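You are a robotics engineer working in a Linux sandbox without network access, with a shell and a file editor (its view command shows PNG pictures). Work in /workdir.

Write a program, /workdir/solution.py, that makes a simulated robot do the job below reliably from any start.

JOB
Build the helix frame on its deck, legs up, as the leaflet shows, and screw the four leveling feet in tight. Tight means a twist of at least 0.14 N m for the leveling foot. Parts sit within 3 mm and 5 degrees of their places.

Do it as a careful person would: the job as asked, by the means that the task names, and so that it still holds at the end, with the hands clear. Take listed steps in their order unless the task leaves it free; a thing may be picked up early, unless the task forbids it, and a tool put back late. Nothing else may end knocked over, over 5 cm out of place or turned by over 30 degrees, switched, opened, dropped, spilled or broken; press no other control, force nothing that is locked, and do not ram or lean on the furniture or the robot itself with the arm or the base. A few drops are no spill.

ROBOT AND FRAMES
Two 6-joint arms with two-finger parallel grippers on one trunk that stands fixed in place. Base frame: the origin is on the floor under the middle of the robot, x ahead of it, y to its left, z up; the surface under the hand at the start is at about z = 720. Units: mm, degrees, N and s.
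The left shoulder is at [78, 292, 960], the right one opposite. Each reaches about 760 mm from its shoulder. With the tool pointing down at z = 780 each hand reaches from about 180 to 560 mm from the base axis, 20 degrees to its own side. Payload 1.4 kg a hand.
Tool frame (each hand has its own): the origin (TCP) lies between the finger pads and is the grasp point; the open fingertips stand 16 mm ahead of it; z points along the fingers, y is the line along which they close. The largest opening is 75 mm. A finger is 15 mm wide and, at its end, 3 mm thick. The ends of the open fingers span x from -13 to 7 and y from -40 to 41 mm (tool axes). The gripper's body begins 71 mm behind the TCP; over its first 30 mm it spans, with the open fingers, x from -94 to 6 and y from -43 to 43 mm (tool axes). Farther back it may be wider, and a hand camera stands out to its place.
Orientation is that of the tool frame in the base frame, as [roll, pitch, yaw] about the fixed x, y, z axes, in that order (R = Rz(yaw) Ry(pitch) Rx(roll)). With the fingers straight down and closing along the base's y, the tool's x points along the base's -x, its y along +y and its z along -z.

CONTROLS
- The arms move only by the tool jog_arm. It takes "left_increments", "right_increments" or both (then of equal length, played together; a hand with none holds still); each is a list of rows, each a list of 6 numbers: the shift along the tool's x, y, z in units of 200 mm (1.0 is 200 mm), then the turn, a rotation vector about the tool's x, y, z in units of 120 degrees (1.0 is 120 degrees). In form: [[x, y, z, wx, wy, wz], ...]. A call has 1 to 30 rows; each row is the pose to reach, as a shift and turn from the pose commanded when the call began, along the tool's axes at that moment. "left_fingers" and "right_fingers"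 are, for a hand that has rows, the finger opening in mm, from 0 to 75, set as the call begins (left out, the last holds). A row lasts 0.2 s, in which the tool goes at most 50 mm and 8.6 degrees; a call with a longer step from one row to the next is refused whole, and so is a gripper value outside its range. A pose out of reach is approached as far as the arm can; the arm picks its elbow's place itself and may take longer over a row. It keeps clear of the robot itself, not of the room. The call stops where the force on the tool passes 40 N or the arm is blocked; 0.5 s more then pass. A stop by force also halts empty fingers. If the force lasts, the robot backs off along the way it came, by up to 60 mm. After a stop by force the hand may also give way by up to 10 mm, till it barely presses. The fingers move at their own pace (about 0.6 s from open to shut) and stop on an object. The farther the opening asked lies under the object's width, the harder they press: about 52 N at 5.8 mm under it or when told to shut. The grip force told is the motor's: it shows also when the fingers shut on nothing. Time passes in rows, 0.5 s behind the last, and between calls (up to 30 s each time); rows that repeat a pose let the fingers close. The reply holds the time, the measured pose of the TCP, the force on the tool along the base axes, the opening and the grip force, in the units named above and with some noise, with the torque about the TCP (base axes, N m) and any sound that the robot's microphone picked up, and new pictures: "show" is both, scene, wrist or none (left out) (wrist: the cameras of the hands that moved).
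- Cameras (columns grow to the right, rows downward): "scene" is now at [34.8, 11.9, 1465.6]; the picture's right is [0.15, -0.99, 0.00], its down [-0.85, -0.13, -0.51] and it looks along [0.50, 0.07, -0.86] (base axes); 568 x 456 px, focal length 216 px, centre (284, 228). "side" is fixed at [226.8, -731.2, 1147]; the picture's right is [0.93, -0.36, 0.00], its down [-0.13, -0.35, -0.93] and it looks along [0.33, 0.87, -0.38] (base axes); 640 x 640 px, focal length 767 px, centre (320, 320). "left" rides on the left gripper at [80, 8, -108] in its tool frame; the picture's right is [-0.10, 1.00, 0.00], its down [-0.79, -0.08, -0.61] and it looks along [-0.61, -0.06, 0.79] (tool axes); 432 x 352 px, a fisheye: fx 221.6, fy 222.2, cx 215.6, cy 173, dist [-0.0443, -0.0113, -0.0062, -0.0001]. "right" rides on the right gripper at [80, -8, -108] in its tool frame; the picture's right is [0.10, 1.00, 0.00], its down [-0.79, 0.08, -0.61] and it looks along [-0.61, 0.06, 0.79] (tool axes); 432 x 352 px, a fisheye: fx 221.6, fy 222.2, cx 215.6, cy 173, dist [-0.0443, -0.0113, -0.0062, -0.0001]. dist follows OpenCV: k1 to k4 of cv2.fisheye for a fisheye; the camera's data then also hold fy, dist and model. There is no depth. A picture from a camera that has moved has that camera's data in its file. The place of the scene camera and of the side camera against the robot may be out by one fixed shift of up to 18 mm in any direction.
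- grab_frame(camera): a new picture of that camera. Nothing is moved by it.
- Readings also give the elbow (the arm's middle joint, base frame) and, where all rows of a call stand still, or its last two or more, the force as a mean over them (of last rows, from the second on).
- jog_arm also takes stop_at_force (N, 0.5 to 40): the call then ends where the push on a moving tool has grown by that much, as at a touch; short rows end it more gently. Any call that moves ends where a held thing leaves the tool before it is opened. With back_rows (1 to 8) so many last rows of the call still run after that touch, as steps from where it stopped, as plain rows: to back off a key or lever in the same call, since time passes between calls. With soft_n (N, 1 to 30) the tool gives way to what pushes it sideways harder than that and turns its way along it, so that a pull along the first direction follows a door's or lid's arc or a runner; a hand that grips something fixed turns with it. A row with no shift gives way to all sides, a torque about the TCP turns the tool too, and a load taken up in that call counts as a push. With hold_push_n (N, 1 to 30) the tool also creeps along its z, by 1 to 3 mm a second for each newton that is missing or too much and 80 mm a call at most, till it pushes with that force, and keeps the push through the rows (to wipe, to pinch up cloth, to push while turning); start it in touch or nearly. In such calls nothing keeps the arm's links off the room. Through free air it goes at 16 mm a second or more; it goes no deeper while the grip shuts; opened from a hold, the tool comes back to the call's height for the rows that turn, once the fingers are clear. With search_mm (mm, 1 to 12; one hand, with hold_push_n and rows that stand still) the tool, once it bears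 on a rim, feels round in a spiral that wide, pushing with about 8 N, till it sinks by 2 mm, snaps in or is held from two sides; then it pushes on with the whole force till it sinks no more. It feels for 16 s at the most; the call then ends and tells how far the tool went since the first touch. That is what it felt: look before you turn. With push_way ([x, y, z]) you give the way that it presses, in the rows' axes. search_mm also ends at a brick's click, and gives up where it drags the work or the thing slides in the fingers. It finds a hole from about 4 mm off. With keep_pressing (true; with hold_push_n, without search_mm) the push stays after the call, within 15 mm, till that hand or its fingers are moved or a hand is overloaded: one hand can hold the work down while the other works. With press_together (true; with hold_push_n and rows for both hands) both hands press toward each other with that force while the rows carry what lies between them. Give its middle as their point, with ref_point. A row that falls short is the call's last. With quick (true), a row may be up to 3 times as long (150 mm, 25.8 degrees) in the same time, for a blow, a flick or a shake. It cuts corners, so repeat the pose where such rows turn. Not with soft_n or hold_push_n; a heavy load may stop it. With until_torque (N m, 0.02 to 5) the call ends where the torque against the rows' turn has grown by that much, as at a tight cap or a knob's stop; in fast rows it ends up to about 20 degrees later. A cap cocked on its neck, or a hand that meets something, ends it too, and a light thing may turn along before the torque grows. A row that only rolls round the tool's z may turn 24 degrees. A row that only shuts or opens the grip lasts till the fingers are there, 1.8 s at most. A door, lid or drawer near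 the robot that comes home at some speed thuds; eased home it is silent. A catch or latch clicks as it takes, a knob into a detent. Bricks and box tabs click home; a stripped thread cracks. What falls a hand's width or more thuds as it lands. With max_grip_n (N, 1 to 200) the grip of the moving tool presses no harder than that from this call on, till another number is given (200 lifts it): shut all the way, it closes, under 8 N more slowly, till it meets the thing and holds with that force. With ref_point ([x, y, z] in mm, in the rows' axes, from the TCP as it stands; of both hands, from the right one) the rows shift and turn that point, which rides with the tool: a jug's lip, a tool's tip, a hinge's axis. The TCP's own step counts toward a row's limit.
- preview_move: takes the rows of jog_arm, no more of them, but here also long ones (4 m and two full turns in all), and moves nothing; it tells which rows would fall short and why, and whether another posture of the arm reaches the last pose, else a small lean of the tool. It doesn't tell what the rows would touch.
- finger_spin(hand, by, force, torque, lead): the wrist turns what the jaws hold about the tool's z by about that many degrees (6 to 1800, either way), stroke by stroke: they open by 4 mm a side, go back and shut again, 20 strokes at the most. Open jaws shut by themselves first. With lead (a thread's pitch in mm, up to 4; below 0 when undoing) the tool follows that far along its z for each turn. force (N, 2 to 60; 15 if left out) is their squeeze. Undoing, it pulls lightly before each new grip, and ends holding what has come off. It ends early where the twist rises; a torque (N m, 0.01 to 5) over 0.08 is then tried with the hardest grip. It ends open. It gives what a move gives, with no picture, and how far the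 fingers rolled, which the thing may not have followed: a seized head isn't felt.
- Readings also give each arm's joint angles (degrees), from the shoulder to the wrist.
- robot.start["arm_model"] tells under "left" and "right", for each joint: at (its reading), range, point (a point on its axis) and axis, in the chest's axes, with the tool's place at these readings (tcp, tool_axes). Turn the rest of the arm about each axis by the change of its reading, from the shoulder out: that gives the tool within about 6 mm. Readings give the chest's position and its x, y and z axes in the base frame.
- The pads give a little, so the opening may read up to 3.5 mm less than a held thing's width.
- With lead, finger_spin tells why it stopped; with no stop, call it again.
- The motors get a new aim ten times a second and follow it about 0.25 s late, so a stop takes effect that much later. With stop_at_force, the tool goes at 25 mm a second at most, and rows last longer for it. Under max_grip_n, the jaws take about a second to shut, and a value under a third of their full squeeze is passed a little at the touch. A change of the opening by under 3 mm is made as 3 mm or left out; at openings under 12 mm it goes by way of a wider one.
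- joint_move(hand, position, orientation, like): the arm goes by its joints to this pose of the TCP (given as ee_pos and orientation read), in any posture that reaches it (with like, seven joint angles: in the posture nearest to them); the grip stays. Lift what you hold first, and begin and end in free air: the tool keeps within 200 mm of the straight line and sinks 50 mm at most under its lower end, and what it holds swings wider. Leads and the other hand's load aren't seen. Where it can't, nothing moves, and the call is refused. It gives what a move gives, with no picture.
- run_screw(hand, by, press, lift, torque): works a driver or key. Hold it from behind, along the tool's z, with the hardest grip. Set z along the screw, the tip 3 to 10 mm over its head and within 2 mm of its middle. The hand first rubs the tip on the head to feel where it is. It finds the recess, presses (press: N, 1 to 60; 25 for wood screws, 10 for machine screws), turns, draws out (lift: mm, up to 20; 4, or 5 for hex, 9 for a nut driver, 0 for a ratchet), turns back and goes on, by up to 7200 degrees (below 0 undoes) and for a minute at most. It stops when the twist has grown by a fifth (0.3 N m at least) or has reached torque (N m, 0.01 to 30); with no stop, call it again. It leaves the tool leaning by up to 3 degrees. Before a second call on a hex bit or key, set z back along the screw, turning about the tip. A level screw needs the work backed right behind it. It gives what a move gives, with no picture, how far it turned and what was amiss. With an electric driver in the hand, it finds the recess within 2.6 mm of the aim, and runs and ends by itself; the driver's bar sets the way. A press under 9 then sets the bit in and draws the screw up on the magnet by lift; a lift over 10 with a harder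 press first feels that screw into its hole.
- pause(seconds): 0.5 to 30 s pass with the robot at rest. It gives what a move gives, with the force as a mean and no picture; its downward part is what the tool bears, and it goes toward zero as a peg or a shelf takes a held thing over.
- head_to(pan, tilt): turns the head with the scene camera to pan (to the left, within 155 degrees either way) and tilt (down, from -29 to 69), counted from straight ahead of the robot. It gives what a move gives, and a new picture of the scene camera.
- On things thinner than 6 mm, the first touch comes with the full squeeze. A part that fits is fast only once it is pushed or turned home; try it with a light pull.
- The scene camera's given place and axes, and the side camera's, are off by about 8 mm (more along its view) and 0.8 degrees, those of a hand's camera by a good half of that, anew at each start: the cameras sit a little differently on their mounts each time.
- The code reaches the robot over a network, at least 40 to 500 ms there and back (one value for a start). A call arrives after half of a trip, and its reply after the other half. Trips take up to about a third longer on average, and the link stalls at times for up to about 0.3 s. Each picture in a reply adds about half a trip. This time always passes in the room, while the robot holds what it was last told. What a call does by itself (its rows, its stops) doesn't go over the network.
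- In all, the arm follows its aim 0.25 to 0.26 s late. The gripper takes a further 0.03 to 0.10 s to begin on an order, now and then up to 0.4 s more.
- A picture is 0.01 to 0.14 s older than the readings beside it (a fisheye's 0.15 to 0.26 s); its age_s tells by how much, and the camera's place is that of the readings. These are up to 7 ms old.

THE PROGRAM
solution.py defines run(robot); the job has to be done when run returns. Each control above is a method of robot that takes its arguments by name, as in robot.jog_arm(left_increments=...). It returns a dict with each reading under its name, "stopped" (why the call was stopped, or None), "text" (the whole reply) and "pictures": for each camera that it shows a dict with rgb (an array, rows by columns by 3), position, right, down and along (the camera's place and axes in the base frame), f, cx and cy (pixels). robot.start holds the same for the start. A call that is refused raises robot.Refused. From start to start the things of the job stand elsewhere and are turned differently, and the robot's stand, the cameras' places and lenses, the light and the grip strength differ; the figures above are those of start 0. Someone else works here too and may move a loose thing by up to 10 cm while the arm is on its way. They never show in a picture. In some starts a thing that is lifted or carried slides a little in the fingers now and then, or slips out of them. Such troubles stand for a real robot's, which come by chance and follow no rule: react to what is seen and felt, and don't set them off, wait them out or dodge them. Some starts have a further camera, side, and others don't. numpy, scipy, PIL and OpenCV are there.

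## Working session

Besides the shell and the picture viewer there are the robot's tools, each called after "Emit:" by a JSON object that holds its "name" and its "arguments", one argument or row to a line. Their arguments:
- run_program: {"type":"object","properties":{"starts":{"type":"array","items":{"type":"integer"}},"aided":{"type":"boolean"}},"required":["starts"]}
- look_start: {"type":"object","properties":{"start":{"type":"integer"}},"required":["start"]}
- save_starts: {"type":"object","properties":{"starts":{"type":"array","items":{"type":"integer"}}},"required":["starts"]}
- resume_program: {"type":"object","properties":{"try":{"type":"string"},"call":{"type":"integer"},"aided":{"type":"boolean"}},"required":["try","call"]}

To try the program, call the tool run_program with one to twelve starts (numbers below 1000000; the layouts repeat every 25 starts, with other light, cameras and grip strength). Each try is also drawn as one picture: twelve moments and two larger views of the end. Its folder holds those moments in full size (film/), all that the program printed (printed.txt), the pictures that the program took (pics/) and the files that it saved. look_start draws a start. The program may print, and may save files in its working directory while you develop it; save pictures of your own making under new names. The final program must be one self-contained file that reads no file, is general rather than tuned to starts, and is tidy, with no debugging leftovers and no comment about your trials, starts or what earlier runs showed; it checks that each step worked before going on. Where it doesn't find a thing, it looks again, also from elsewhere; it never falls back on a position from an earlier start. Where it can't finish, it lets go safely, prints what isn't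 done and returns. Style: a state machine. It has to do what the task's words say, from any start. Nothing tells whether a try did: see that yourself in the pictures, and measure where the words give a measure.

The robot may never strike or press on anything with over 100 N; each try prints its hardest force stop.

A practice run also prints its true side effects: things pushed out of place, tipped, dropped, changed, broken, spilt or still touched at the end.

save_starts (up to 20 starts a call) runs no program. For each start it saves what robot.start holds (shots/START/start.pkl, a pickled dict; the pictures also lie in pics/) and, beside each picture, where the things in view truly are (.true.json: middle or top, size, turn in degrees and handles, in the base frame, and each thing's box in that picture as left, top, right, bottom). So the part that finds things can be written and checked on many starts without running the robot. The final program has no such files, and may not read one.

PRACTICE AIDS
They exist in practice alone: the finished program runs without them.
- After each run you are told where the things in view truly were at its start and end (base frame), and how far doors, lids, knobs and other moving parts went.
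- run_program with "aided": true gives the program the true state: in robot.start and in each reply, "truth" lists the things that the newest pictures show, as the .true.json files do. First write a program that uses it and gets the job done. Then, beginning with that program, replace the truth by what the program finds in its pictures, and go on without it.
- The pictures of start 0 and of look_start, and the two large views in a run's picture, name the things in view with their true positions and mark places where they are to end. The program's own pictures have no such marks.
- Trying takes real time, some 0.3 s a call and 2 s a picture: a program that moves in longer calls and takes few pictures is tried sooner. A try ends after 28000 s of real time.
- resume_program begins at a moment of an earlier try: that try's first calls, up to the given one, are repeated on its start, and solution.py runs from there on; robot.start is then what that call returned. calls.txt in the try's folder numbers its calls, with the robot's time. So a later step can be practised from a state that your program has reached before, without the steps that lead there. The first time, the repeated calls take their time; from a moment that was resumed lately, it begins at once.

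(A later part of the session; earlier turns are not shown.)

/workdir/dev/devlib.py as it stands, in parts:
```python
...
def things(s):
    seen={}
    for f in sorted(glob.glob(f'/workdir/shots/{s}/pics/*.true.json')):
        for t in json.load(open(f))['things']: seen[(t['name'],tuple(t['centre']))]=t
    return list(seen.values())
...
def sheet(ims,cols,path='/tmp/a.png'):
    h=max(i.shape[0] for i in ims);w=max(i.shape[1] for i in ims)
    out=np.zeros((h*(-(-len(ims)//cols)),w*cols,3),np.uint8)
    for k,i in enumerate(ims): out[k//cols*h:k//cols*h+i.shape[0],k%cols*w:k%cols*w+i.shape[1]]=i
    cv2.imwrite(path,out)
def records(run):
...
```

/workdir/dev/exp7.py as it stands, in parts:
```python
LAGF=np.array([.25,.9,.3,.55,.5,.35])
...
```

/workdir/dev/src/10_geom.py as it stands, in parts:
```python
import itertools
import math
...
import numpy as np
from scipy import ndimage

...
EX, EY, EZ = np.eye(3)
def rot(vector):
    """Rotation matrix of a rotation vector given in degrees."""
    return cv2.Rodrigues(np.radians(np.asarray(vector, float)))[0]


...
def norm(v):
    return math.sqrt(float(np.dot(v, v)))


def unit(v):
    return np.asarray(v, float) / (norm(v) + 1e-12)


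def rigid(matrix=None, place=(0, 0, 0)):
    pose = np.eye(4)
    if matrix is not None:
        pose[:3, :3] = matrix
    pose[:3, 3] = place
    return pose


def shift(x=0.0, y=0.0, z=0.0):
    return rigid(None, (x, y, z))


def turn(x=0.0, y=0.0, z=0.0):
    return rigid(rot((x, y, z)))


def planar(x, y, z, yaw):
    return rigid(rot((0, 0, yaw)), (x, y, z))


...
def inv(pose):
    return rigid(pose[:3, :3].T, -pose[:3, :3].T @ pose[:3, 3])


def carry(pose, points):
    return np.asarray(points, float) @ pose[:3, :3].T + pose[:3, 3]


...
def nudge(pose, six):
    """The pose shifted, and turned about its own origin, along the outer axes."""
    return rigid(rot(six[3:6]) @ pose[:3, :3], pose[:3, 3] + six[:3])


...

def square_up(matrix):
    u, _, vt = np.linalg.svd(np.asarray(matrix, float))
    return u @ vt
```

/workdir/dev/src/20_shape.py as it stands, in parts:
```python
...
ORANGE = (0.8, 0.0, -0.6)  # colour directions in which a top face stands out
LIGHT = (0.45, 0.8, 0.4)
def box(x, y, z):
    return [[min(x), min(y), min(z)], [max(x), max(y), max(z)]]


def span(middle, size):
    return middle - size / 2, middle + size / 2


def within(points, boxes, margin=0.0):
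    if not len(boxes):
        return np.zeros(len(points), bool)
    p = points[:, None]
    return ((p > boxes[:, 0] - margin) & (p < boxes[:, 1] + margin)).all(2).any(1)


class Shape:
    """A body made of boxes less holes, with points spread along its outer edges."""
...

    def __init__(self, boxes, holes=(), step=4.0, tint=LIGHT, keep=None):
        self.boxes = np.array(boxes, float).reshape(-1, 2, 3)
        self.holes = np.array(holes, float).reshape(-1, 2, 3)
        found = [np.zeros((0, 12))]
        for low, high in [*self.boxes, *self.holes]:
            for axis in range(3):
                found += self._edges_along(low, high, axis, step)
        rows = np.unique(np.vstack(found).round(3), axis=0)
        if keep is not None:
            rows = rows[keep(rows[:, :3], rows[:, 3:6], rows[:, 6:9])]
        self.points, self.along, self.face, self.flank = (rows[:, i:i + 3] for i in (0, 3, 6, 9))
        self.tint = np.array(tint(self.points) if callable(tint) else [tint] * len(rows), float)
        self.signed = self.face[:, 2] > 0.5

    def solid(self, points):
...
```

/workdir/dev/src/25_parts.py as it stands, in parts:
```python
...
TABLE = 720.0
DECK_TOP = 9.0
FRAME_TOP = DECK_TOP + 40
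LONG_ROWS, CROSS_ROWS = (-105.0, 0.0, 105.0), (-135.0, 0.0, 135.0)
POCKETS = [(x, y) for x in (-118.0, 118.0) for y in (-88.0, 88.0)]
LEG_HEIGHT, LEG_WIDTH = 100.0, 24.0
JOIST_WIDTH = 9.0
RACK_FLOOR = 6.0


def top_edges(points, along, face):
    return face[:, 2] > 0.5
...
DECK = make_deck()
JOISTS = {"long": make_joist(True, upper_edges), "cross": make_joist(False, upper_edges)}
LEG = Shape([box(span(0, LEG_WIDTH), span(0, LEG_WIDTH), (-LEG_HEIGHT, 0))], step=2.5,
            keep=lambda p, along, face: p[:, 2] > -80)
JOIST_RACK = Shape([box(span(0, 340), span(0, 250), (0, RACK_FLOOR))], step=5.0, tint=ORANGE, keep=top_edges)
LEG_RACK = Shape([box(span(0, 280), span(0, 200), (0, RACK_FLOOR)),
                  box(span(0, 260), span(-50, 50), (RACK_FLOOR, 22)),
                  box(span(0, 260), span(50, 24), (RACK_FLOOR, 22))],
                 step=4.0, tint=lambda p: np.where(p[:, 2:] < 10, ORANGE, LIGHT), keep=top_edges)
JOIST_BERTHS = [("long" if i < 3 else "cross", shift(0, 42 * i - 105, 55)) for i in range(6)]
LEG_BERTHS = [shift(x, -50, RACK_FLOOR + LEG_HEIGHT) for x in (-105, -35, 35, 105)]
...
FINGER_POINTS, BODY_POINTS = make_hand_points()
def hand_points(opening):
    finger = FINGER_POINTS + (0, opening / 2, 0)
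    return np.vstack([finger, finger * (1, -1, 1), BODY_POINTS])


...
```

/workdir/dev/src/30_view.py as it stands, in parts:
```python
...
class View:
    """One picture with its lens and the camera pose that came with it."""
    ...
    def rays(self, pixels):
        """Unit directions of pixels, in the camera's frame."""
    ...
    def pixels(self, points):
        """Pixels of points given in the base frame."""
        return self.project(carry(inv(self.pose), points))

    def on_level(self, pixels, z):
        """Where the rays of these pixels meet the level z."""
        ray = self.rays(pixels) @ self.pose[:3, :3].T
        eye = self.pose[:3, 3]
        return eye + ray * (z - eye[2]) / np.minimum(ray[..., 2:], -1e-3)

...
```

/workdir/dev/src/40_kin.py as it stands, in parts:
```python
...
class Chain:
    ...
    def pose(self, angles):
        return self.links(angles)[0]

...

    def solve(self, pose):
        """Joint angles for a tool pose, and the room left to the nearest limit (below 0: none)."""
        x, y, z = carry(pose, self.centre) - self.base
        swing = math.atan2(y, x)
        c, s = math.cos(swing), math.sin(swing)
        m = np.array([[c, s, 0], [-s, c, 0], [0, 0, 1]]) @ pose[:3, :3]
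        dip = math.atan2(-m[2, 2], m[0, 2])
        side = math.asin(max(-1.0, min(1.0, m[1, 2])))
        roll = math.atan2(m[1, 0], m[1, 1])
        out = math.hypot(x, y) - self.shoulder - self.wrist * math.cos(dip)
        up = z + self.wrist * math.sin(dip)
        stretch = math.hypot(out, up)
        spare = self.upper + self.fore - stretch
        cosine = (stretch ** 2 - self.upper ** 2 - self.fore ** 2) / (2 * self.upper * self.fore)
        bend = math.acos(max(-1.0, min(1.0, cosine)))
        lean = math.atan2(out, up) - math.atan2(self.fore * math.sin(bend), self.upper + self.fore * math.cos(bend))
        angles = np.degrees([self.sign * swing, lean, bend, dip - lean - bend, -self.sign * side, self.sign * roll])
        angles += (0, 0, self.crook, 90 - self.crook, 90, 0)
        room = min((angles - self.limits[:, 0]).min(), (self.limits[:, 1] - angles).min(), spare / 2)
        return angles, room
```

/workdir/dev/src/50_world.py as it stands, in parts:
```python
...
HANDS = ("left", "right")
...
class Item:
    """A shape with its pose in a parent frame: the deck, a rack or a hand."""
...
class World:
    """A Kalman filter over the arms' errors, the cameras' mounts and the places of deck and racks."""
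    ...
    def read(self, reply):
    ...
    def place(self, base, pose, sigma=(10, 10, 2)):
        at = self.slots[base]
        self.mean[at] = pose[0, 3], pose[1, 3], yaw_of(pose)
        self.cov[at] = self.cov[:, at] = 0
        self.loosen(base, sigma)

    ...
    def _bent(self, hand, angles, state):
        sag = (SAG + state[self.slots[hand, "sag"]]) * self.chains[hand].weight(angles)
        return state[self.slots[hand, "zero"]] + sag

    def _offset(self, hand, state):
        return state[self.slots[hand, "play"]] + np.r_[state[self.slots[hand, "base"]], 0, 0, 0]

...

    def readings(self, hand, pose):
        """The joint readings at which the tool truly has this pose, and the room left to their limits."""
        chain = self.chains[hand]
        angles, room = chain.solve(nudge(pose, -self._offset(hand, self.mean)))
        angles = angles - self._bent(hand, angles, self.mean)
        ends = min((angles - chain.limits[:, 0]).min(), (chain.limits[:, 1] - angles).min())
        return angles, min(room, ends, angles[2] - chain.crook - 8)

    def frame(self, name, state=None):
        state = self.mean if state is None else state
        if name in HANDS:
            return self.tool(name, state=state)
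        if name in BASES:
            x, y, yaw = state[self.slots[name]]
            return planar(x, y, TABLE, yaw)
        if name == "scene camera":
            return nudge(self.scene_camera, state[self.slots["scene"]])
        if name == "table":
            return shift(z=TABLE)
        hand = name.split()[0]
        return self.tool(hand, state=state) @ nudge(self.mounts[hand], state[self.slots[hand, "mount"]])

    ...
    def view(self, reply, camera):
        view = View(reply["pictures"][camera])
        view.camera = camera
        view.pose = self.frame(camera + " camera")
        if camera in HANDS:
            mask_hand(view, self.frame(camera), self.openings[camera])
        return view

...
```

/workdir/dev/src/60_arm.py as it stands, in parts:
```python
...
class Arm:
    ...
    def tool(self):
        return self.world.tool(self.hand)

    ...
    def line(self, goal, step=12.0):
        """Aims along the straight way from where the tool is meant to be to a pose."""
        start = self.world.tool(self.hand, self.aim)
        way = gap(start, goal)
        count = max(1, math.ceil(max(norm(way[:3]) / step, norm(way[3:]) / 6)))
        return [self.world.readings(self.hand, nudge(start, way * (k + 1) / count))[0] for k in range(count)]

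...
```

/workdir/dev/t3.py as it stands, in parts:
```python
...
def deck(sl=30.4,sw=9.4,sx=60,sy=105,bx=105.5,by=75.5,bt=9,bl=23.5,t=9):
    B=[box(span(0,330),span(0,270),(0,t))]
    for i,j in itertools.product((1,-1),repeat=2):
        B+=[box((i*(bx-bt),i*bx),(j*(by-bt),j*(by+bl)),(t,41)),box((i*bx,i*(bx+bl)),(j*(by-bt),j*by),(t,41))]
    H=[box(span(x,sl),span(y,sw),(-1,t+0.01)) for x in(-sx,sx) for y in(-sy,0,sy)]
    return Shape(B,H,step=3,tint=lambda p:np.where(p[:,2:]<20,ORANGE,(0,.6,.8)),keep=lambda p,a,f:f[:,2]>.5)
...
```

```bash
cd /workdir/dev
cat > t13.py <<'EOF'
from devlib import *
ims=[]
for s in (29,30,35,41,48,33):
    R=records(f'011_start{s}')
    ims.append(cv2.resize(R[6][2]['pictures']['right']['rgb'][:,:,::-1],None,fx=1.5,fy=1.5,interpolation=cv2.INTER_CUBIC))
sheet(ims,3)
EOF
python3 t13.py
```

```text
(no output)
```

View /tmp/a.png

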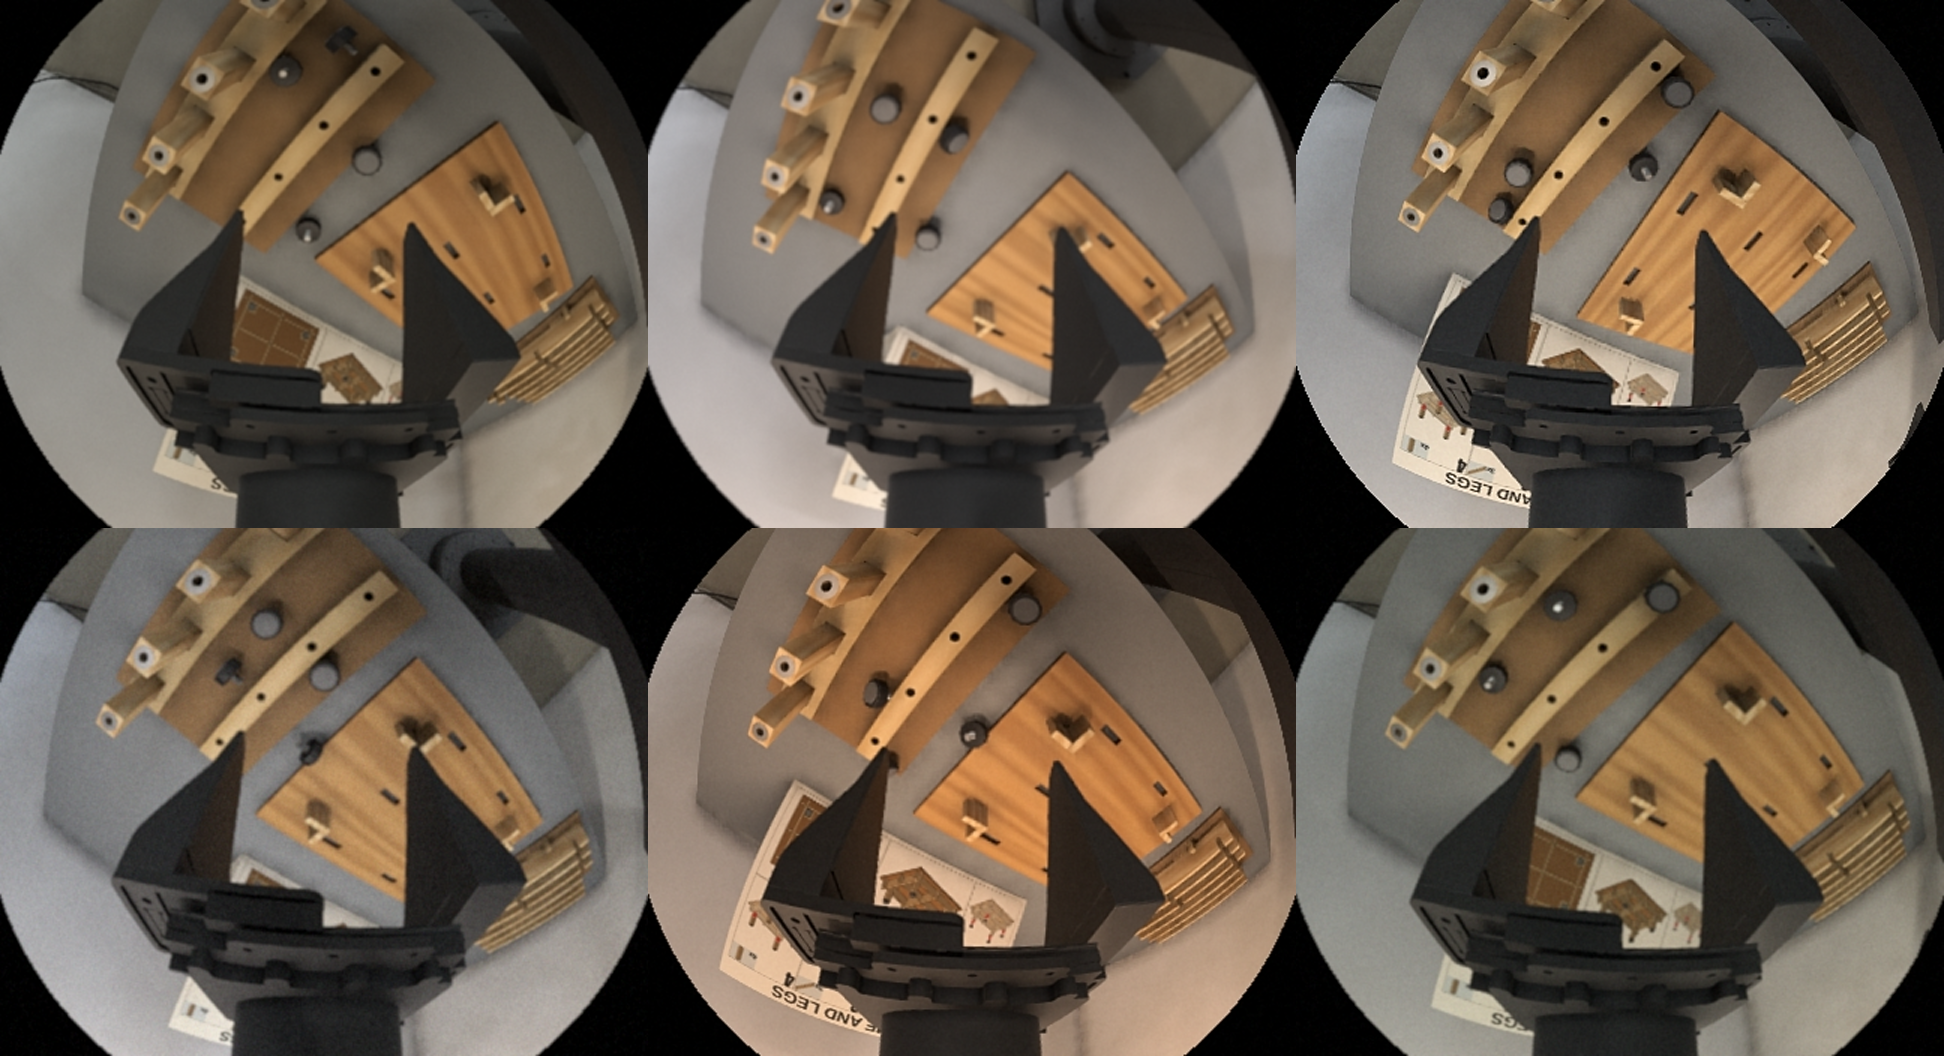

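```bash
cd /workdir/dev; cat > t13.py <<'EOF'
from devlib import *
ims=[]
for s in (29,30,35,41,48,33):
    R=records(f'011_start{s}')
    feet=[t for t in R[3][2]['truth'] if 'foot' in t['name']]
    allf=[t for t in things(s%25) if 'foot' in t['name']]
    for t in allf:
        best=None
        for n in (6,8,10,13):
            if n>=len(R) or 'right' not in (R[n][2].get('pictures') or {}): continue
            v=View(R[n][2]['pictures']['right']);p=v.pixels(np.array(t['centre']));d=norm(v.pose[:3,3]-t['centre'])
            if 45<p[0]<390 and 35<p[1]<190 and (best is None or d<best[0]): best=d,v,p
        if best is None: continue
        d,v,p=best;r=int(222*45/d)
        c=cv2.getRectSubPix(np.ascontiguousarray(v.rgb[:,:,::-1]),(2*r,2*r),(float(p[0]),float(p[1])))
        c=cv2.resize(c,(200,200),interpolation=cv2.INTER_CUBIC);cv2.putText(c,f"{s} t{t['tilt']} d{int(d)}",(2,12),0,.45,(255,255,255));ims.append(c)
sheet(ims,8)
EOF
python3 t13.py
```

```text
(no output)
```

View /tmp/a.png

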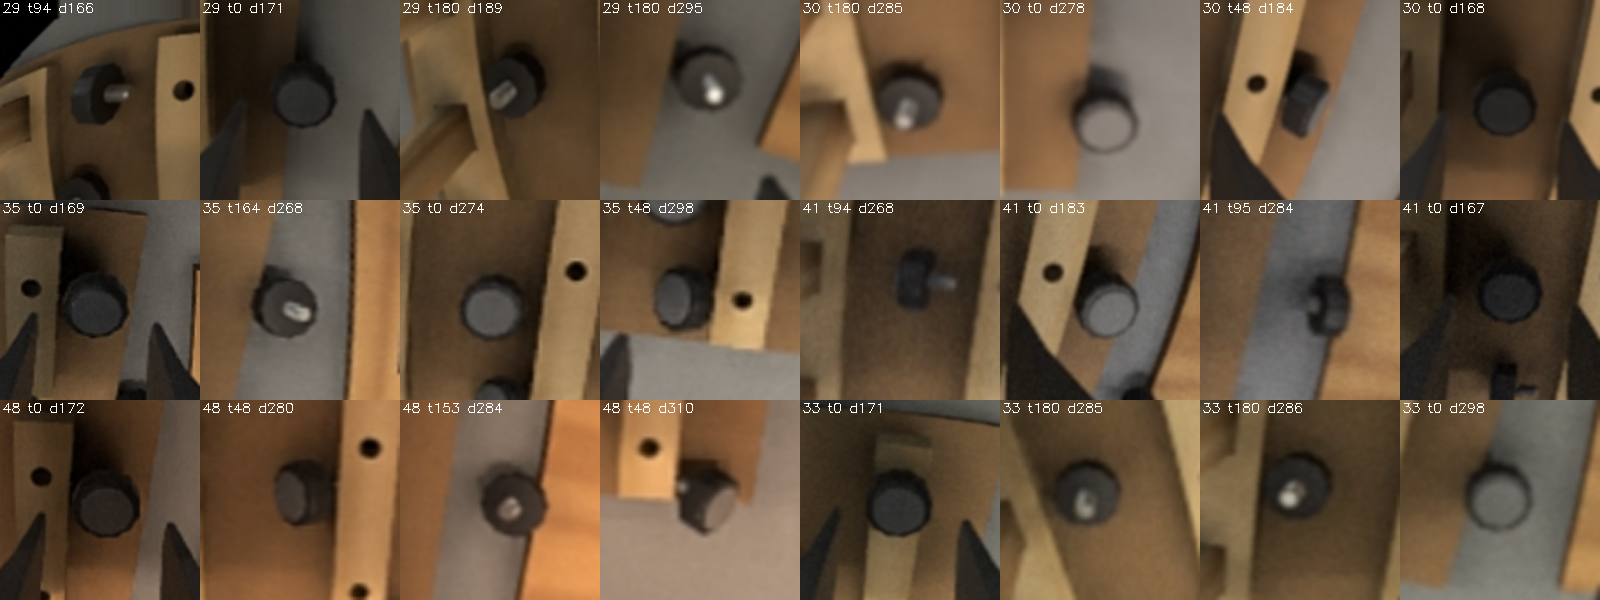

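```bash
cd /workdir/dev; cat > t14.py <<'EOF'
from devlib import *
st=pickle.load(open('/workdir/shots/0/start.pkl','rb'))
W=World(st);c=W.chains['left'];print(c.limits,c.base,c.shoulder,c.upper,c.fore,c.crook,c.wrist,c.centre)
v=W.view(st,'scene')
for z in (860,880,900): print(z,v.on_level(np.array([(103,375),(133,305),(455,338),(483,450),(300,322)]),z)[:,:2].ravel())
# leaflet corners: scene + side
s=View(st['pictures']['side'])
def tri(pa,pb):
    a=v.rays(np.array(pa,float))@v.pose[:3,:3].T;b=s.rays(np.array(pb,float))@s.pose[:3,:3].T
    t=np.linalg.lstsq(np.c_[a,-b],s.pose[:3,3]-v.pose[:3,3],rcond=None)[0];return v.pose[:3,3]+a*t[0],s.pose[:3,3]+b*t[1]
print(tri((265,107),(505,129)));print(s.on_level(np.array([(403,312),(600,457)]),720))
R=records('011_start29');print(R[5][2].keys());print(R[5][2]['text'][:300])
EOF
python3 t14.py; cat t9.py | head -30
```

```text
[[-148.  173.]
 [ -88.  118.]
 [   2.  175.]
 [ -88.   88.]
 [   2.  178.]
 [-118.  118.]] [ 59.9 300.  960. ] 20.000240235727098 264.0484955252764 252.24944003902166 13.755003926590229 74.03159428609047 [ -44.09   -0.03 -166.27]
860 [ -65.65  421.51   90.58  429.98  134.15 -405.44  -69.8  -410.9   114.23  -18.17]
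880 [ -62.33  407.99   88.74  416.17  130.87 -391.66  -66.34 -396.93  111.6   -17.18]
900 [ -59.02  394.46   86.9   402.37  127.59 -377.88  -62.89 -382.97  108.98  -16.18]
(array([852.06, 207.91, 975.9 ]), array([861.22, 204.01, 989.62]))
[[ 729.46  235.16  720.  ]
 [ 736.18 -201.48  720.  ]]
dict_keys(['stopped', 'text', 'clock', 'left_ee_pos', 'left_orientation', 'left_contact_force', 'left_torque', 'left_opening', 'left_grasp_force', 'left_joint angles', 'left_elbow', 'right_ee_pos', 'right_orientation', 'right_contact_force', 'right_torque', 'right_opening', 'right_grasp_force', 'right_joint angles', 'right_elbow', "right joints allow a turn about the tool's z of", 'chest position', 'chest axes', 'head pan, tilt', 'truth', 'pictures'])
clock: 10.4
left_ee_pos: [270.6, 311.3, 981.1]
left_orientation: [179.2, 0.1, 180.0]
left_contact_force: [1.8, 0.7, 0.8]
left_torque: [0.06, 0.03, 0.02]
left_opening: 75.0
left_grasp_force: 0.1
left_joint angles: [-2.0, -3.9, 0.0, 108.1, 75.7, 90.8, -2.0]
left_elbow: [62.0, 300.1, 1223.2]
right_ee_p
from dims import *
for s_,n in((DECK,'deck'),(JOISTS['long'],'LJ'),(JOISTS['cross'],'CJ'),(LEG,'leg'),(JOIST_RACK,'jr'),(LEG_RACK,'lr')): s_.name=n
LEG_RACK.sym=(0,)
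def truth_frames(s):
    T=things(s);t=[t for t in T if t['name']=='frame deck'][0];D=planar(*t['centre'][:2],720,t['yaw'])
    J=np.array(sorted([t['centre'] for t in T if 'joist' in t['name'] and 'rack' not in t['name']],key=lambda c:c[1]));d=J[-1]-J[0]
    JR=planar(*J.mean(0)[:2],720,np.degrees(np.arctan2(-d[0],d[1])))
    L=np.array(sorted([t['centre'] for t in T if t['name']=='frame leg']));d=L[-1]-L[0]
    LR=planar(*L.mean(0)[:2],720,np.degrees(np.arctan2(d[1],d[0])))@shift(0,50)
    return D,JR,LR
if __name__=='__main__':
  fits=[];ims=[]
  for s in(2,6,18,21):
    log=pickle.load(open(f'../runs/005_start{s}/log.pkl','rb'));D,JR,LR=truth_frames(s)
    for k,(h,r) in enumerate(log[1:]):
        if k%14<10: continue
        v=View(r['pictures'][h])
        def lay(x,v=v,D=D,JR=JR,LR=LR):
            C=inv(nudge(v.given,x[:6]));j=C@JR@planar(x[6],x[7],0,x[8]);l=C@LR@planar(x[9],x[10],0,x[11])
            return [[(DECK,C@D,1),(JOIST_RACK,j,1),(LEG_RACK,l,1)]+[(JOISTS[k],j@b,1) for k,b in JOIST_BERTHS]+[(LEG,l@b,1) for b in LEG_BERTHS]]
        f=Fit([v],lay,[8,8,8,2.5,2.5,2.5,1,1,.4,1,1,.4]).search();fits.append(f)
        print(h[0],'%.2f'%f.support()[0],end=' ')
        if k%14==10 and s in(6,21): ims.append(overlay(f,0,1.7)[:450])
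  sheet(ims,2)
  import io,contextlib
  b=io.StringIO()
  with contextlib.redirect_stdout(b): group_offsets(fits,zfree=[('jr',6.0),('lr',6.0),('lr',22.0),('LJ',0),('CJ',0),('leg',0)])
  print(' '.join(l.replace('np.float64','').replace(' ','') for l in b.getvalue().split('\n') if 'deck' not in l))
```

```bash
cd /workdir/dev; python3 - <<'EOF'
import re
p='src/40_kin.py';s=open(p).read()
i=s.index('    def solve(self, pose):')
s=s[:i]+'''    def solve(self, poses):
        """Joint angles for tool poses, and the length of arm that is left to stretch."""
        x, y, z = np.moveaxis(poses[..., :3, :3] @ self.centre + poses[..., :3, 3] - self.base, -1, 0)
        swing = np.arctan2(y, x)
        c, s = np.cos(swing)[..., None], np.sin(swing)[..., None]
        ahead, aside = c * poses[..., 0, :3] + s * poses[..., 1, :3], c * poses[..., 1, :3] - s * poses[..., 0, :3]
        dip = np.arctan2(-poses[..., 2, 2], ahead[..., 2])
        side = np.arcsin(np.clip(aside[..., 2], -1, 1))
        roll = np.arctan2(aside[..., 0], aside[..., 1])
        out = np.hypot(x, y) - self.shoulder - self.wrist * np.cos(dip)
        up = z + self.wrist * np.sin(dip)
        stretch = np.hypot(out, up)
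        cosine = (stretch ** 2 - self.upper ** 2 - self.fore ** 2) / (2 * self.upper * self.fore)
        bend = np.arccos(np.clip(cosine, -1, 1))
        lean = np.arctan2(out, up) - np.arctan2(self.fore * np.sin(bend), self.upper + self.fore * np.cos(bend))
        angles = np.stack([self.sign * swing, lean, bend, dip - lean - bend, -self.sign * side, self.sign * roll], -1)
        return np.degrees(angles) + (0, 0, self.crook, 90 - self.crook, 90, 0), self.upper + self.fore - stretch

    def room(self, angles, spare):
        """How far, roughly in degrees, a posture is from limits and awkward ones (below 0: out of reach)."""
        ends = np.minimum(angles - self.limits[:, 0], self.limits[:, 1] - angles).min(-1)
        return np.minimum(np.minimum(ends, spare / 2), 72 - abs(angles[..., 4] - 90))
'''
open(p,'w').write(s)
p='src/50_world.py';s=open(p).read()
a=s.index('    def readings(self');b=s.index('    def frame(self')
s=s[:a]+'''    def _solved(self, hand, poses):
        offset, poses = self._offset(hand, self.mean), np.array(poses)
        poses[..., :3, :3] = rot(-offset[3:]) @ poses[..., :3, :3]
        poses[..., :3, 3] -= offset[:3]
        return self.chains[hand].solve(poses)

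    def readings(self, hand, pose):
        """The joint readings at which the tool truly has this pose."""
        angles = self._solved(hand, pose)[0]
        return angles - self._bent(hand, angles, self.mean)

    def room(self, hand, poses):
        """How easily the arm reaches each of these poses (below 0: not at all)."""
        angles, spare = self._solved(hand, poses)
        angles = angles - self.mean[self.slots[hand, "zero"]]
        chain = self.chains[hand]
        return np.minimum(chain.room(angles, spare), angles[..., 2] - chain.crook - 12)

'''+s[b:]
open(p,'w').write(s)
p='src/60_arm.py';s=open(p).read()
s=re.sub(r'(self\.world\.readings\(self\.hand, [^\n]*?\))\[0\]',r'\1',s)
open(p,'w').write(s)
EOF
grep -n readings src/60_arm.py; cat src/40_kin.py | sed -n 1,12p
```

```text
76:        return [self.world.readings(self.hand, pose) + self.droop + SHAKE * size * (-1) ** k
84:        return [self.world.readings(self.hand, nudge(start, way * (k + 1) / count)) for k in range(count)]
88:        wanted = self.world.readings(self.hand, goal)
# ---------------------------------------------------------------- arm kinematics

JOINTS = [0, 1, 3, 4, 5, 6]  # of the seven readings, those that belong to real joints


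class Chain:
    """Kinematics of one arm: a turning base, three hinges in one plane and a two-axis wrist."""

    def __init__(self, model, chest):
        self.at = np.array(model["at"])[JOINTS]
        self.axes = np.array([unit(model["axis"][i]) for i in JOINTS])
        self.points = np.array(model["point"])[JOINTS] + chest
```

```bash
cd /workdir/dev; python3 - <<'EOF'
p='src/10_geom.py';s=open(p).read()
s=s.replace('''def square_up(matrix):''','''def carry_all(poses, points):
    """The points under each of many poses."""
    return points @ np.swapaxes(poses[..., :3, :3], -1, -2) + poses[..., None, :3, 3]


def aligned(pose, axis):
    """The pose, turned the shortest way till its z lies along axis."""
    hinge = np.cross(pose[:3, 2], axis)
    angle = math.degrees(math.atan2(norm(hinge), pose[:3, 2] @ axis))
    return nudge(pose, np.r_[0, 0, 0, (unit(hinge) if norm(hinge) > 1e-6 else pose[:3, 0]) * angle])


def down(place, yaw=0.0, tilt=0.0):
    """A tool pose with the fingers pointing down, tilted about their closing line."""
    return rigid(rot((0, 0, yaw)) @ rot((0, 180 - tilt, 0)), place)


def square_up(matrix):''')
open(p,'w').write(s)

p='src/20_shape.py';s=open(p).read()
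s=s.replace('''def span(middle, size):''','''def corners(block):
    return np.array(list(itertools.product(*np.transpose(block))), float)


def span(middle, size):''')
s=s.replace('''    def __init__(self, boxes, holes=(), step=4.0, tint=LIGHT, keep=None):
        self.boxes = np.array(boxes, float).reshape(-1, 2, 3)
''','''    def __init__(self, boxes, holes=(), step=4.0, tint=LIGHT, keep=None, extras=()):
        self.boxes = np.array(boxes, float).reshape(-1, 2, 3)
        self.blocks = np.array([corners(block) for block in [*boxes, *extras]])
''')
s=s.replace('''        self.tint = np.array(tint(self.points) if callable(tint) else [tint] * len(rows), float)
        self.signed = self.face[:, 2] > 0.5
''','''        self.tint = np.broadcast_to(tint(self.points) if callable(tint) else tint, self.points.shape)
        self.signed = self.face[:, 2] > 0.5
        self.skin = np.vstack([np.linspace(a, b, 2 + int(norm(b - a) / 15)) for block in self.blocks
                               for a, b in itertools.combinations(block, 2) if (a != b).sum() == 1])
''')
open(p,'w').write(s)

p='src/25_parts.py';s=open(p).read()
s=s.replace('''JOIST_RACK = Shape([box(span(0, 340), span(0, 250), (0, RACK_FLOOR))], step=5.0, tint=ORANGE, keep=top_edges)''',
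'''FOOT = Shape([box(span(0, a), span(0, b), span(0, HEAD)) for a, b in ((30, 12), (23, 23), (12, 30))]
             + [box(span(0, 2 * STUD_RADIUS), span(0, 2 * STUD_RADIUS), (-HEAD / 2 - STUD, 0))],
             keep=lambda p, along, face: np.zeros(len(p), bool))
JOIST_RACK = Shape([box(span(0, 340), span(0, 250), (0, RACK_FLOOR))], step=5.0, tint=ORANGE, keep=top_edges,
                   extras=[box(span(x, 20), span(0, 250), (0, 28)) for x in (-90, 90)])''')
s=s.replace('''RACK_FLOOR = 6.0
''','''RACK_FLOOR = 6.0
HEAD, HEAD_RADIUS, STUD, STUD_RADIUS = 13.5, 15.0, 12.0, 4.0  # a foot's origin is the middle of its head
THREAD = 5.0  # how high a foot stands over its seat before it is turned
''')
open(p,'w').write(s)
EOF
cat > src/62_relief.py <<'EOF'
# ---------------------------------------------------------------- obstacles

class Relief:
    """The height of whatever stands on each spot of the table."""

    LOW, CELL, SIZE = np.array([-100.0, -850.0]), 2.0, (550, 850)

    def __init__(self, blocks):
        self.heights = np.full(self.SIZE, TABLE, np.float32)
        self.widened = {0: self.heights}
        for block in sorted(blocks, key=lambda block: block[:, 2].max()):
            outline = np.rint((block[:, 1::-1] - self.LOW[::-1]) * 16 / self.CELL).astype(np.int32)
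            cv2.fillConvexPoly(self.heights, cv2.convexHull(outline), float(block[:, 2].max()), shift=4)

    def above(self, points, margin=0):
        """How high each point is over all that lies within margin of its plumb line."""
        if margin not in self.widened:
            width = 2 * round(margin / self.CELL) + 1
            self.widened[margin] = cv2.dilate(self.heights, cv2.getStructuringElement(cv2.MORPH_ELLIPSE, (width,) * 2))
        cell = np.clip(np.rint((points[..., :2] - self.LOW) / self.CELL), 0, np.array(self.SIZE) - 1).astype(int)
        return points[..., 2] - self.widened[margin][cell[..., 0], cell[..., 1]]


def fences(deck, joist_rack):
    """Blocks that keep the hands off the robot's own plate, the leaflet behind the deck and the wall."""
    back = carry(deck, DECK.blocks[0])[:, 0].max() + 28
    left = carry(joist_rack, JOIST_RACK.blocks[0])[:, 1].max() + 90
    boxes = [box((-100, 120), span(0, 820), (TABLE, 900)), box((-100, 1000), (max(left, 440), 850), (TABLE, 1500))]
    boxes += [box((back + 0.4 * h, 1000), span(deck[1, 3] - 30, 520), (TABLE, TABLE + h + 20)) for h in range(0, 280, 20)]
    return [corners(block) for block in boxes]
EOF
cat > src/65_plan.py <<'EOF'
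# ---------------------------------------------------------------- how each kind of part is held and where it goes

class Kind:
    """Grasps are tool poses in the part's frame, seats are poses of the part in the deck's frame."""

    def __init__(self, shape, grasps, seats, turns, lift):
        grasps = [g for g in grasps if not within(carry(g[0], BODY_POINTS), shape.boxes, 10).any()]
        self.shape, self.seats, self.lift = shape, seats, lift
        self.grasps, self.costs, self.widths, self.openings = (np.array(column) for column in zip(*grasps))
        self.turns = np.array([turn(z=angle) for angle in np.arange(turns) * 360 / turns])


def joist_grasps(length):
    return [(down((x, 0, -10), yaw, tilt), 0.05 * max(abs(x) - 25, 0) + 0.08 * abs(tilt), JOIST_WIDTH, 28)
            for x in np.arange(20 - length / 2, length / 2 - 10, 10) for yaw in (0, 180) for tilt in range(-30, 41, 10)
            if length < 300 or min(abs(x - notch) for notch in CROSS_ROWS) > 14]


def leg_grasps():
    return [(down((0, 0, -22), yaw, tilt) @ shift(2, 0, -5), 0.06 * abs(tilt), LEG_WIDTH, 46)
            for yaw in range(0, 360, 90) for tilt in range(-45, 61, 15)]


def head_grasp(yaw, tilt, depth=5.0):
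    """A grasp of a foot's head, with the fingertips this far beyond its middle."""
    return down((0, 0, 0), yaw, tilt) @ shift(1.5, 0, depth - 16)


def foot_grasps():
    yaws = range(0, 360, 15)
    heads = [(head_grasp(yaw, tilt), 0.07 * abs(tilt), 2 * HEAD_RADIUS, opening)
             for yaw in yaws for tilt in range(-90, 91, 15) for opening in (46, 39)]
    studs = [(down((0, 0, -HEAD / 2 - 7), yaw, 180 + tilt) @ shift(1, 0, -11.5 + 0.1 * abs(tilt)),
              0.1 * abs(tilt), 2 * STUD_RADIUS, 26) for yaw in yaws for tilt in (-20, -10, 0, 10, 20)]
    return [(pose, cost + 4 * (opening == 39), width, opening) for pose, cost, width, opening in heads + studs]


KINDS = {
    "long joist": Kind(JOISTS["long"], joist_grasps(320), [shift(0, y, FRAME_TOP) for y in LONG_ROWS], 2, 68),
    "cross joist": Kind(JOISTS["cross"], joist_grasps(260), [planar(x, 0, FRAME_TOP, 90) for x in CROSS_ROWS], 2, 68),
    "leg": Kind(LEG, leg_grasps(), [shift(x, y, DECK_TOP + LEG_HEIGHT) for x, y in POCKETS], 4, 60),
    "foot": Kind(FOOT, foot_grasps(), [shift(x, y, DECK_TOP + LEG_HEIGHT + THREAD + HEAD / 2) for x, y in POCKETS], 24, 42),
}

# ---------------------------------------------------------------- planning

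NEEDED, PLENTY = 6.0, 16.0  # room of a posture that will just do, and that leaves nothing to wish for
NEVER = -1000.0


def other(hand):
    return HANDS[hand == "left"]


def hand_blocks(opening):
    """Boxes, in the tool's frame, that hold the gripper with its camera."""
    blocks = [box((-94, 6), span(0, 96), (-105, -68)), box((-80, -8), span(0, 72), (-260, -105)),
              box((66, 110), span(0, 52), (-135, -95)), box((0, 70), span(0, 20), (-126, -106))]
    levels = np.unique(FINGER_POINTS[:, 2])
    for low, high in zip(levels, levels[1:]):
        layer = FINGER_POINTS[(FINGER_POINTS[:, 2] >= low) & (FINGER_POINTS[:, 2] <= high)]
        blocks += [box(layer[:, 0], side * (layer[:, 1] + opening / 2), (low, high)) for side in (1, -1)]
    return np.array(blocks)


class Route:
    """One way to bring a part nearer to its seat: who takes it and how, and where it goes."""

    def __init__(self, score, part, seat, hand=None, grasp=None, passed=False, stop=None):
        self.score, self.part, self.seat, self.hand, self.grasp, self.passed = score, part, seat, hand, grasp, passed
        self.stop = seat if stop is None else stop


class Planner:
    """Chooses hands, grasps and ways from what the world model holds."""

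    def __init__(self, world):
        self.world, self.fences = world, []

    def relief(self, without=(), idle=None):
        world = self.world
        blocks = [block for item in world.items if item not in without and item.parent not in HANDS
                  for block in carry(world.pose(item), item.shape.blocks)]
        if idle:
            blocks.append(np.vstack([carry(world.tool(idle), BODY_POINTS), world.tool(idle)[:3, 3] + 400 * EZ]))
        return Relief(blocks + self.fences)

    def ease(self, hand, tools, openings, relief, lift):
        """A score for working at each of these tool poses, having come straight down by lift."""
        room = np.minimum(self.world.room(hand, tools), self.world.room(hand, shift(z=lift) @ tools) + 3)
        openings = np.broadcast_to(openings, room.shape)
        for opening in np.unique(openings):
            tried = (room > NEEDED) & (openings == opening)
            if tried.any():
                points = carry_all(tools[tried], hand_points(opening))
                tips = (hand_points(opening)[:, 2] > -25)
                close = np.minimum(relief.above(points[:, tips], 2).min(1) - 2, relief.above(points[:, ~tips], 6).min(1) - 7)
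                snug = relief.above(points, 10).min(1) < 4
                room[tried] = np.where(close > 0, np.minimum(room[tried], PLENTY) - 1.5 * snug, 0)
        return np.where(room > NEEDED - 1.5, room, NEVER) + np.where(room > 0, 0, 0)

    def takes(self, hand, part, pose, relief):
        kind = KINDS[part.kind]
        return self.ease(hand, pose @ kind.grasps, kind.openings, relief, kind.lift)

    def puts(self, hand, part, seat, relief, grasps=None):
        """For each grasp, the score of seating the part, and the best of its like turns."""
        kind = KINDS[part.kind]
        grasps = kind.grasps if grasps is None else grasps
        tools = (self.world.frame("deck") @ kind.seats[seat] @ kind.turns)[:, None] @ grasps
        scores = self.ease(hand, tools, np.median(kind.widths) + 14, relief, kind.lift)
        return scores.max(0), scores.argmax(0)

    def routes(self, parts, seats):
        """The best route for each of these like parts to each of these free seats."""
        kind, world = KINDS[parts[0].kind], self.world
        around = self.relief(parts)
        puts = {(hand, seat): self.puts(hand, parts[0], seat, around)[0] - kind.costs for hand in HANDS for seat in seats}
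        legs_between = functools.lru_cache(None)(lambda hand, stop, seat: np.minimum(
            self.takes(hand, parts[0], world.frame("deck") @ kind.seats[stop], around) - kind.costs, puts[hand, seat]).max())
        found = {}
        for part in parts:
            relief = self.relief([part])
            for hand in HANDS:
                takes = self.takes(hand, part, world.pose(part), relief) - kind.costs
                direct = {seat: np.minimum(takes, puts[hand, seat]) + 0.01 * (takes + puts[hand, seat]) for seat in seats}
                for seat in seats:
                    options = [found.get((part, seat), Route(NEVER, part, seat)),
                               Route(direct[seat].max(), part, seat, hand, direct[seat].argmax())]
                    if options[1].score < 5 and takes.max() > NEVER / 2:
                        if part.kind in ("leg", "foot"):
                            options += [Route(min(direct[stop].max(), legs_between(other(hand), stop, seat)) - 8, part, seat,
                                              hand, direct[stop].argmax(), stop=stop) for stop in seats if stop != seat]
                        score, grasp, _ = self.pair(kind, kind.grasps, kind.widths, takes, puts[other(hand), seat])
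                        options.append(Route(score - 8, part, seat, hand, grasp, passed=True))
                    found[part, seat] = max(options, key=lambda route: route.score)
        return found

    def next_route(self, parts, seats):
        """Shares the seats out among the parts, and gives the hardest of the routes that can be gone."""
        found = self.routes(parts, seats)
        count = min(len(parts), len(seats))
        shares = [[found[pair] for pair in zip(some, order)]
                  for some in itertools.combinations(parts, count) for order in itertools.permutations(seats, count)]
        best = max(shares, key=lambda routes: sum(max(route.score, -100) for route in routes))
        return min((route for route in best if route.score > NEVER / 2), key=lambda route: route.score, default=None)

    @staticmethod
    def pair(kind, grasps, widths, gives, gets):
        """The best giving and receiving grasps that leave each other alone, with their score."""
        givers, getters = (np.flatnonzero(scores > NEVER / 2) for scores in (gives, gets))
        scores = np.minimum.outer(gives[givers] + 4, gets[getters]) + 0.1 * np.add.outer(gives[givers], gets[getters])
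        wrists = [carry_all(poses, BODY_POINTS[::4]) for poses in (grasps[givers], kind.grasps[getters])]
        apart = distance.cdist(*(w.reshape(-1, 3) for w in wrists)) if scores.size else np.zeros(0)
        count = len(BODY_POINTS[::4])
        scores[apart.reshape(len(givers), count, len(getters), count).min((1, 3)) < 75] = NEVER
        for at in np.argsort(-scores, axis=None)[:150]:
            i, j = np.unravel_index(at, scores.shape)
            if scores[i, j] < NEVER / 2:
                break
            giver, getter = givers[i], getters[j]
            points = carry(inv(grasps[giver]) @ kind.grasps[getter], hand_points(kind.openings[getter]))
            tips = hand_points(0)[:, 2] > -5
            blocks = hand_blocks(widths[giver] + 8)
            if not within(points[tips], blocks, 1).any() and not within(points[~tips], blocks, 12).any():
                return scores[i, j], giver, getter
        return NEVER, None, None
EOF
sed -i 's/^import itertools/import functools\nimport itertools/; s/^from scipy import ndimage/from scipy import ndimage\nfrom scipy.spatial import distance/' src/10_geom.py
sed -i 's/JOIST_BERTHS = \[("long" if i < 3 else "cross"/JOIST_BERTHS = [("long joist" if i < 3 else "cross joist"/' src/25_parts.py
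cat > t15.py <<'EOF'
from devlib import *
import time
EDGE=[266,334,190,326,214,298,210,270,190,246,202,206,250,246,274,326,242,270,206,246,358,182,262,218,274]
def truth_frames(s):
    T=things(s);t=[t for t in T if t['name']=='frame deck'][0];D=planar(*t['centre'][:2],720,t['yaw'])
    J=np.array(sorted([t['centre'] for t in T if 'joist' in t['name'] and 'rack' not in t['name']],key=lambda c:c[1]));d=J[-1]-J[0]
    JR=planar(*J.mean(0)[:2],720,np.degrees(np.arctan2(-d[0],d[1])))
    L=np.array(sorted([t['centre'] for t in T if t['name']=='frame leg']));d=L[-1]-L[0]
    LR=planar(*L.mean(0)[:2],720,np.degrees(np.arctan2(d[1],d[0])))@shift(0,50)
    return D,JR,LR
def setup(s,dx=0,dy=0):
    W=World(pickle.load(open(f'/workdir/shots/{s}/start.pkl','rb')));D,JR,LR=truth_frames(s)
    W.place('deck',shift(dx,dy)@D);W.place('joist rack',JR);W.place('leg rack',LR)
    W.items=[Item('deck',DECK,'deck',np.eye(4)),Item('rack',JOIST_RACK,'joist rack',np.eye(4)),Item('rack',LEG_RACK,'leg rack',np.eye(4))]
    W.items+=[Item(k,KINDS[k].shape,'joist rack',b) for k,b in JOIST_BERTHS]+[Item('leg',LEG,'leg rack',b) for b in LEG_BERTHS]
    for t in things(s):
        if 'foot' in t['name']:
            P=planar(*t['centre'],t['yaw']*1.0)@turn(y=t['tilt'])
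            W.items.append(Item('foot',FOOT,'table',shift(z=-TABLE)@P@shift(z=6 if t['tilt']!=48 else 3)))
    P=Planner(W);P.fences=fences(D,JR);return W,P,D
def simulate(W,P):
    out=[]
    for name,kind in KINDS.items():
        parts=[i for i in W.items if i.kind==name];seats=list(range(len(kind.seats)));txt=''
        while parts:
            r=P.next_route(parts,seats)
            if r is None: txt+=f' FAIL{len(parts)}';break
            txt+=f" {r.hand[0].upper()}{'p' if r.passed else 'r' if r.stop!=r.seat else ''}{r.score:.0f}"
            r.part.parent,r.part.pose='deck',kind.seats[r.seat];parts.remove(r.part);seats.remove(r.seat)
        out.append(txt)
    return '|'.join(out)
def strokes(W):
    out=[]
    for S in KINDS['foot'].seats:
        T=np.array([W.frame('deck')@S@head_grasp(y,0) for y in range(0,360,10)])
        out.append(max((W.room(h,T)>7).sum()*10 for h in HANDS))
    return out
if __name__=='__main__':
  for s in map(int,sys.argv[1:]):
    D=truth_frames(s)[0];dx=min(0,max(EDGE[s]+105,370)-D[0,3]);t=time.time()
    W,P,D=setup(s,dx);print(s,D[:2,3].round(),int(dx),simulate(W,P),strokes(W),round(time.time()-t))
EOF
nproc; echo 0 1 2 3 4 5 6 7 8 9 10 11 12 13 14 15 16 17 18 19 20 21 22 23 24 | OMP_NUM_THREADS=1 xargs -n 4 -P 7 python3 t15.py 2>&1 | sort -n | tail -40
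```

```text
2
0 [503.  50.] -132  L16 L16 L16| L15 L15 L15| L9 R14 R15 R16| L13 R13 R16 R16 [np.int64(240), np.int64(230), np.int64(230), np.int64(160)] 24
1 [ 538. -117.] -99  Lp6 L14 L16| Lp6 L13 L15| R14 R15 R14 R16| Rp-4 Rp6 R14 R16 [np.int64(240), np.int64(240), np.int64(80), np.int64(0)] 16
2 [375. -62.] -5  R14 L16 L16| L13 L15 L16| R14 R16 R16 R16| Rp1 R16 R16 R16 [np.int64(50), np.int64(230), np.int64(230), np.int64(240)] 22
3 [ 549. -114.] -118  R9 L14 L15| Lp6 L13 L15| R9 R14 R16 R16| R13 R13 R16 R16 [np.int64(240), np.int64(0), np.int64(240), np.int64(230)] 17
4 [392. -58.] -22  L13 L16 L16| L13 L15 L16| R14 R16 R16 R16| R5 Rp10 Rp11 R16 [np.int64(240), np.int64(80), np.int64(240), np.int64(240)] 30
5 [546.  80.] -143  L16 L16 L16| L15 L15 L15| Rr8 R14 R15 R16| R4 Rp6 R15 R15 [np.int64(240), np.int64(230), np.int64(240), np.int64(40)] 29
6 [447.   3.] -77  L15 L16 L16| L14 L16 L16| R14 R15 R16 R16| L13 R15 R16 R16 [np.int64(240), np.int64(230), np.int64(240), np.int64(240)] 19
7 [519. -44.] -144  L14 L16 L16| L11 L15 L15| R14 R16 R16 R16| R6 R13 R15 R15 [np.int64(240), np.int64(230), np.int64(240), np.int64(230)] 12
8 [ 401. -109.] -31  R15 L15 L16| Lp-4 L15 L16| R15 R16 R16 R16| Rp10 Rp11 R15 R16 [np.int64(240), np.int64(70), np.int64(240), np.int64(230)] 30
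9 [ 469. -111.] -99  R14 L15 L16| L11 L15 L15| R14 R16 R16 R16| Rp11 R14 R16 R16 [np.int64(40), np.int64(230), np.int64(240), np.int64(250)] 20
10 [ 408. -117.] -38  R14 L15 L16| L11 L15 L15| R15 R16 R16 R16| R-2 Rp11 R15 R16 [np.int64(240), np.int64(240), np.int64(230), np.int64(50)] 24
11 [ 472. -101.] -102  L13 L16 L16| Lp5 L15 L16| R14 R16 R16 R16| R14 R15 R15 R16 [np.int64(240), np.int64(100), np.int64(240), np.int64(230)] 14
12 [490.   0.] -120  L15 L16 L16| L14 L15 L15| R14 R14 R16 R16| R12 R15 R16 R16 [np.int64(230), np.int64(240), np.int64(230), np.int64(240)] 24
13 [461. -41.] -91  L15 L16 L16| L11 L15 L16| R14 R16 R16 R16| Rp11 R13 R15 R16 [np.int64(10), np.int64(230), np.int64(230), np.int64(240)] 18
14 [499.  12.] -120  L15 L16 L16| L14 L16 L16| R14 R15 R16 R16| Rp2 R15 R16 R16 [np.int64(240), np.int64(230), np.int64(240), np.int64(230)] 19
15 [529. -24.] -98  L14 L16 L16| Lp6 L15 L15| R8 R14 R16 R16| R5 R12 R16 R16 [np.int64(0), np.int64(40), np.int64(230), np.int64(230)] 18
16 [480.  -8.] -110  L15 L16 L16| L14 L16 L16| R14 R15 R16 R16| L3 L3 R15 R16 [np.int64(230), np.int64(240), np.int64(230), np.int64(240)] 25
17 [510. -39.] -135  L14 L16 L16| L11 L15 L15| R13 R16 R16 R16| Rp4 Rp11 R15 R15 [np.int64(240), np.int64(230), np.int64(240), np.int64(230)] 24
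18 [390.  50.] -20  L16 L16 L16| L15 L16 L16| L9 R14 R16 R16| L13 R13 R16 R16 [np.int64(240), np.int64(230), np.int64(240), np.int64(230)] 21
19 [478. -45.] -108  L14 L16 L16| L11 L15 L16| R14 R15 R16 R16| R1 R3 R15 R16 [np.int64(240), np.int64(200), np.int64(240), np.int64(230)] 17
20 [ 576. -106.] -113  Lp2 L14 L16| Lp6 L13 L15| R14 R15 R14 R16| R12 R13 R15 R16 [np.int64(240), np.int64(0), np.int64(240), np.int64(60)] 20
21 [387. -85.] -17  R15 L16 L16| L1 L15 L16| R14 R16 R16 R16| Rp11 R13 R16 R16 [np.int64(0), np.int64(240), np.int64(240), np.int64(240)] 20
22 [ 523. -149.] -153  R14 L15 L16| Lp5 L13 L15| R14 R15 R16 R16| Rp9 Rp11 R13 R16 [np.int64(230), np.int64(120), np.int64(240), np.int64(230)] 22
23 [461.  52.] -91  L16 L16 L16| L15 L16 L16| L9 R14 R16 R16| R-2 Rp11 R14 R15 [np.int64(240), np.int64(230), np.int64(240), np.int64(200)] 24
24 [ 492. -150.] -113  R13 L14 L16| Lp5 L13 L15| R14 R15 R16 R16| R15 R15 R15 R16 [np.int64(240), np.int64(90), np.int64(240), np.int64(240)] 19
```

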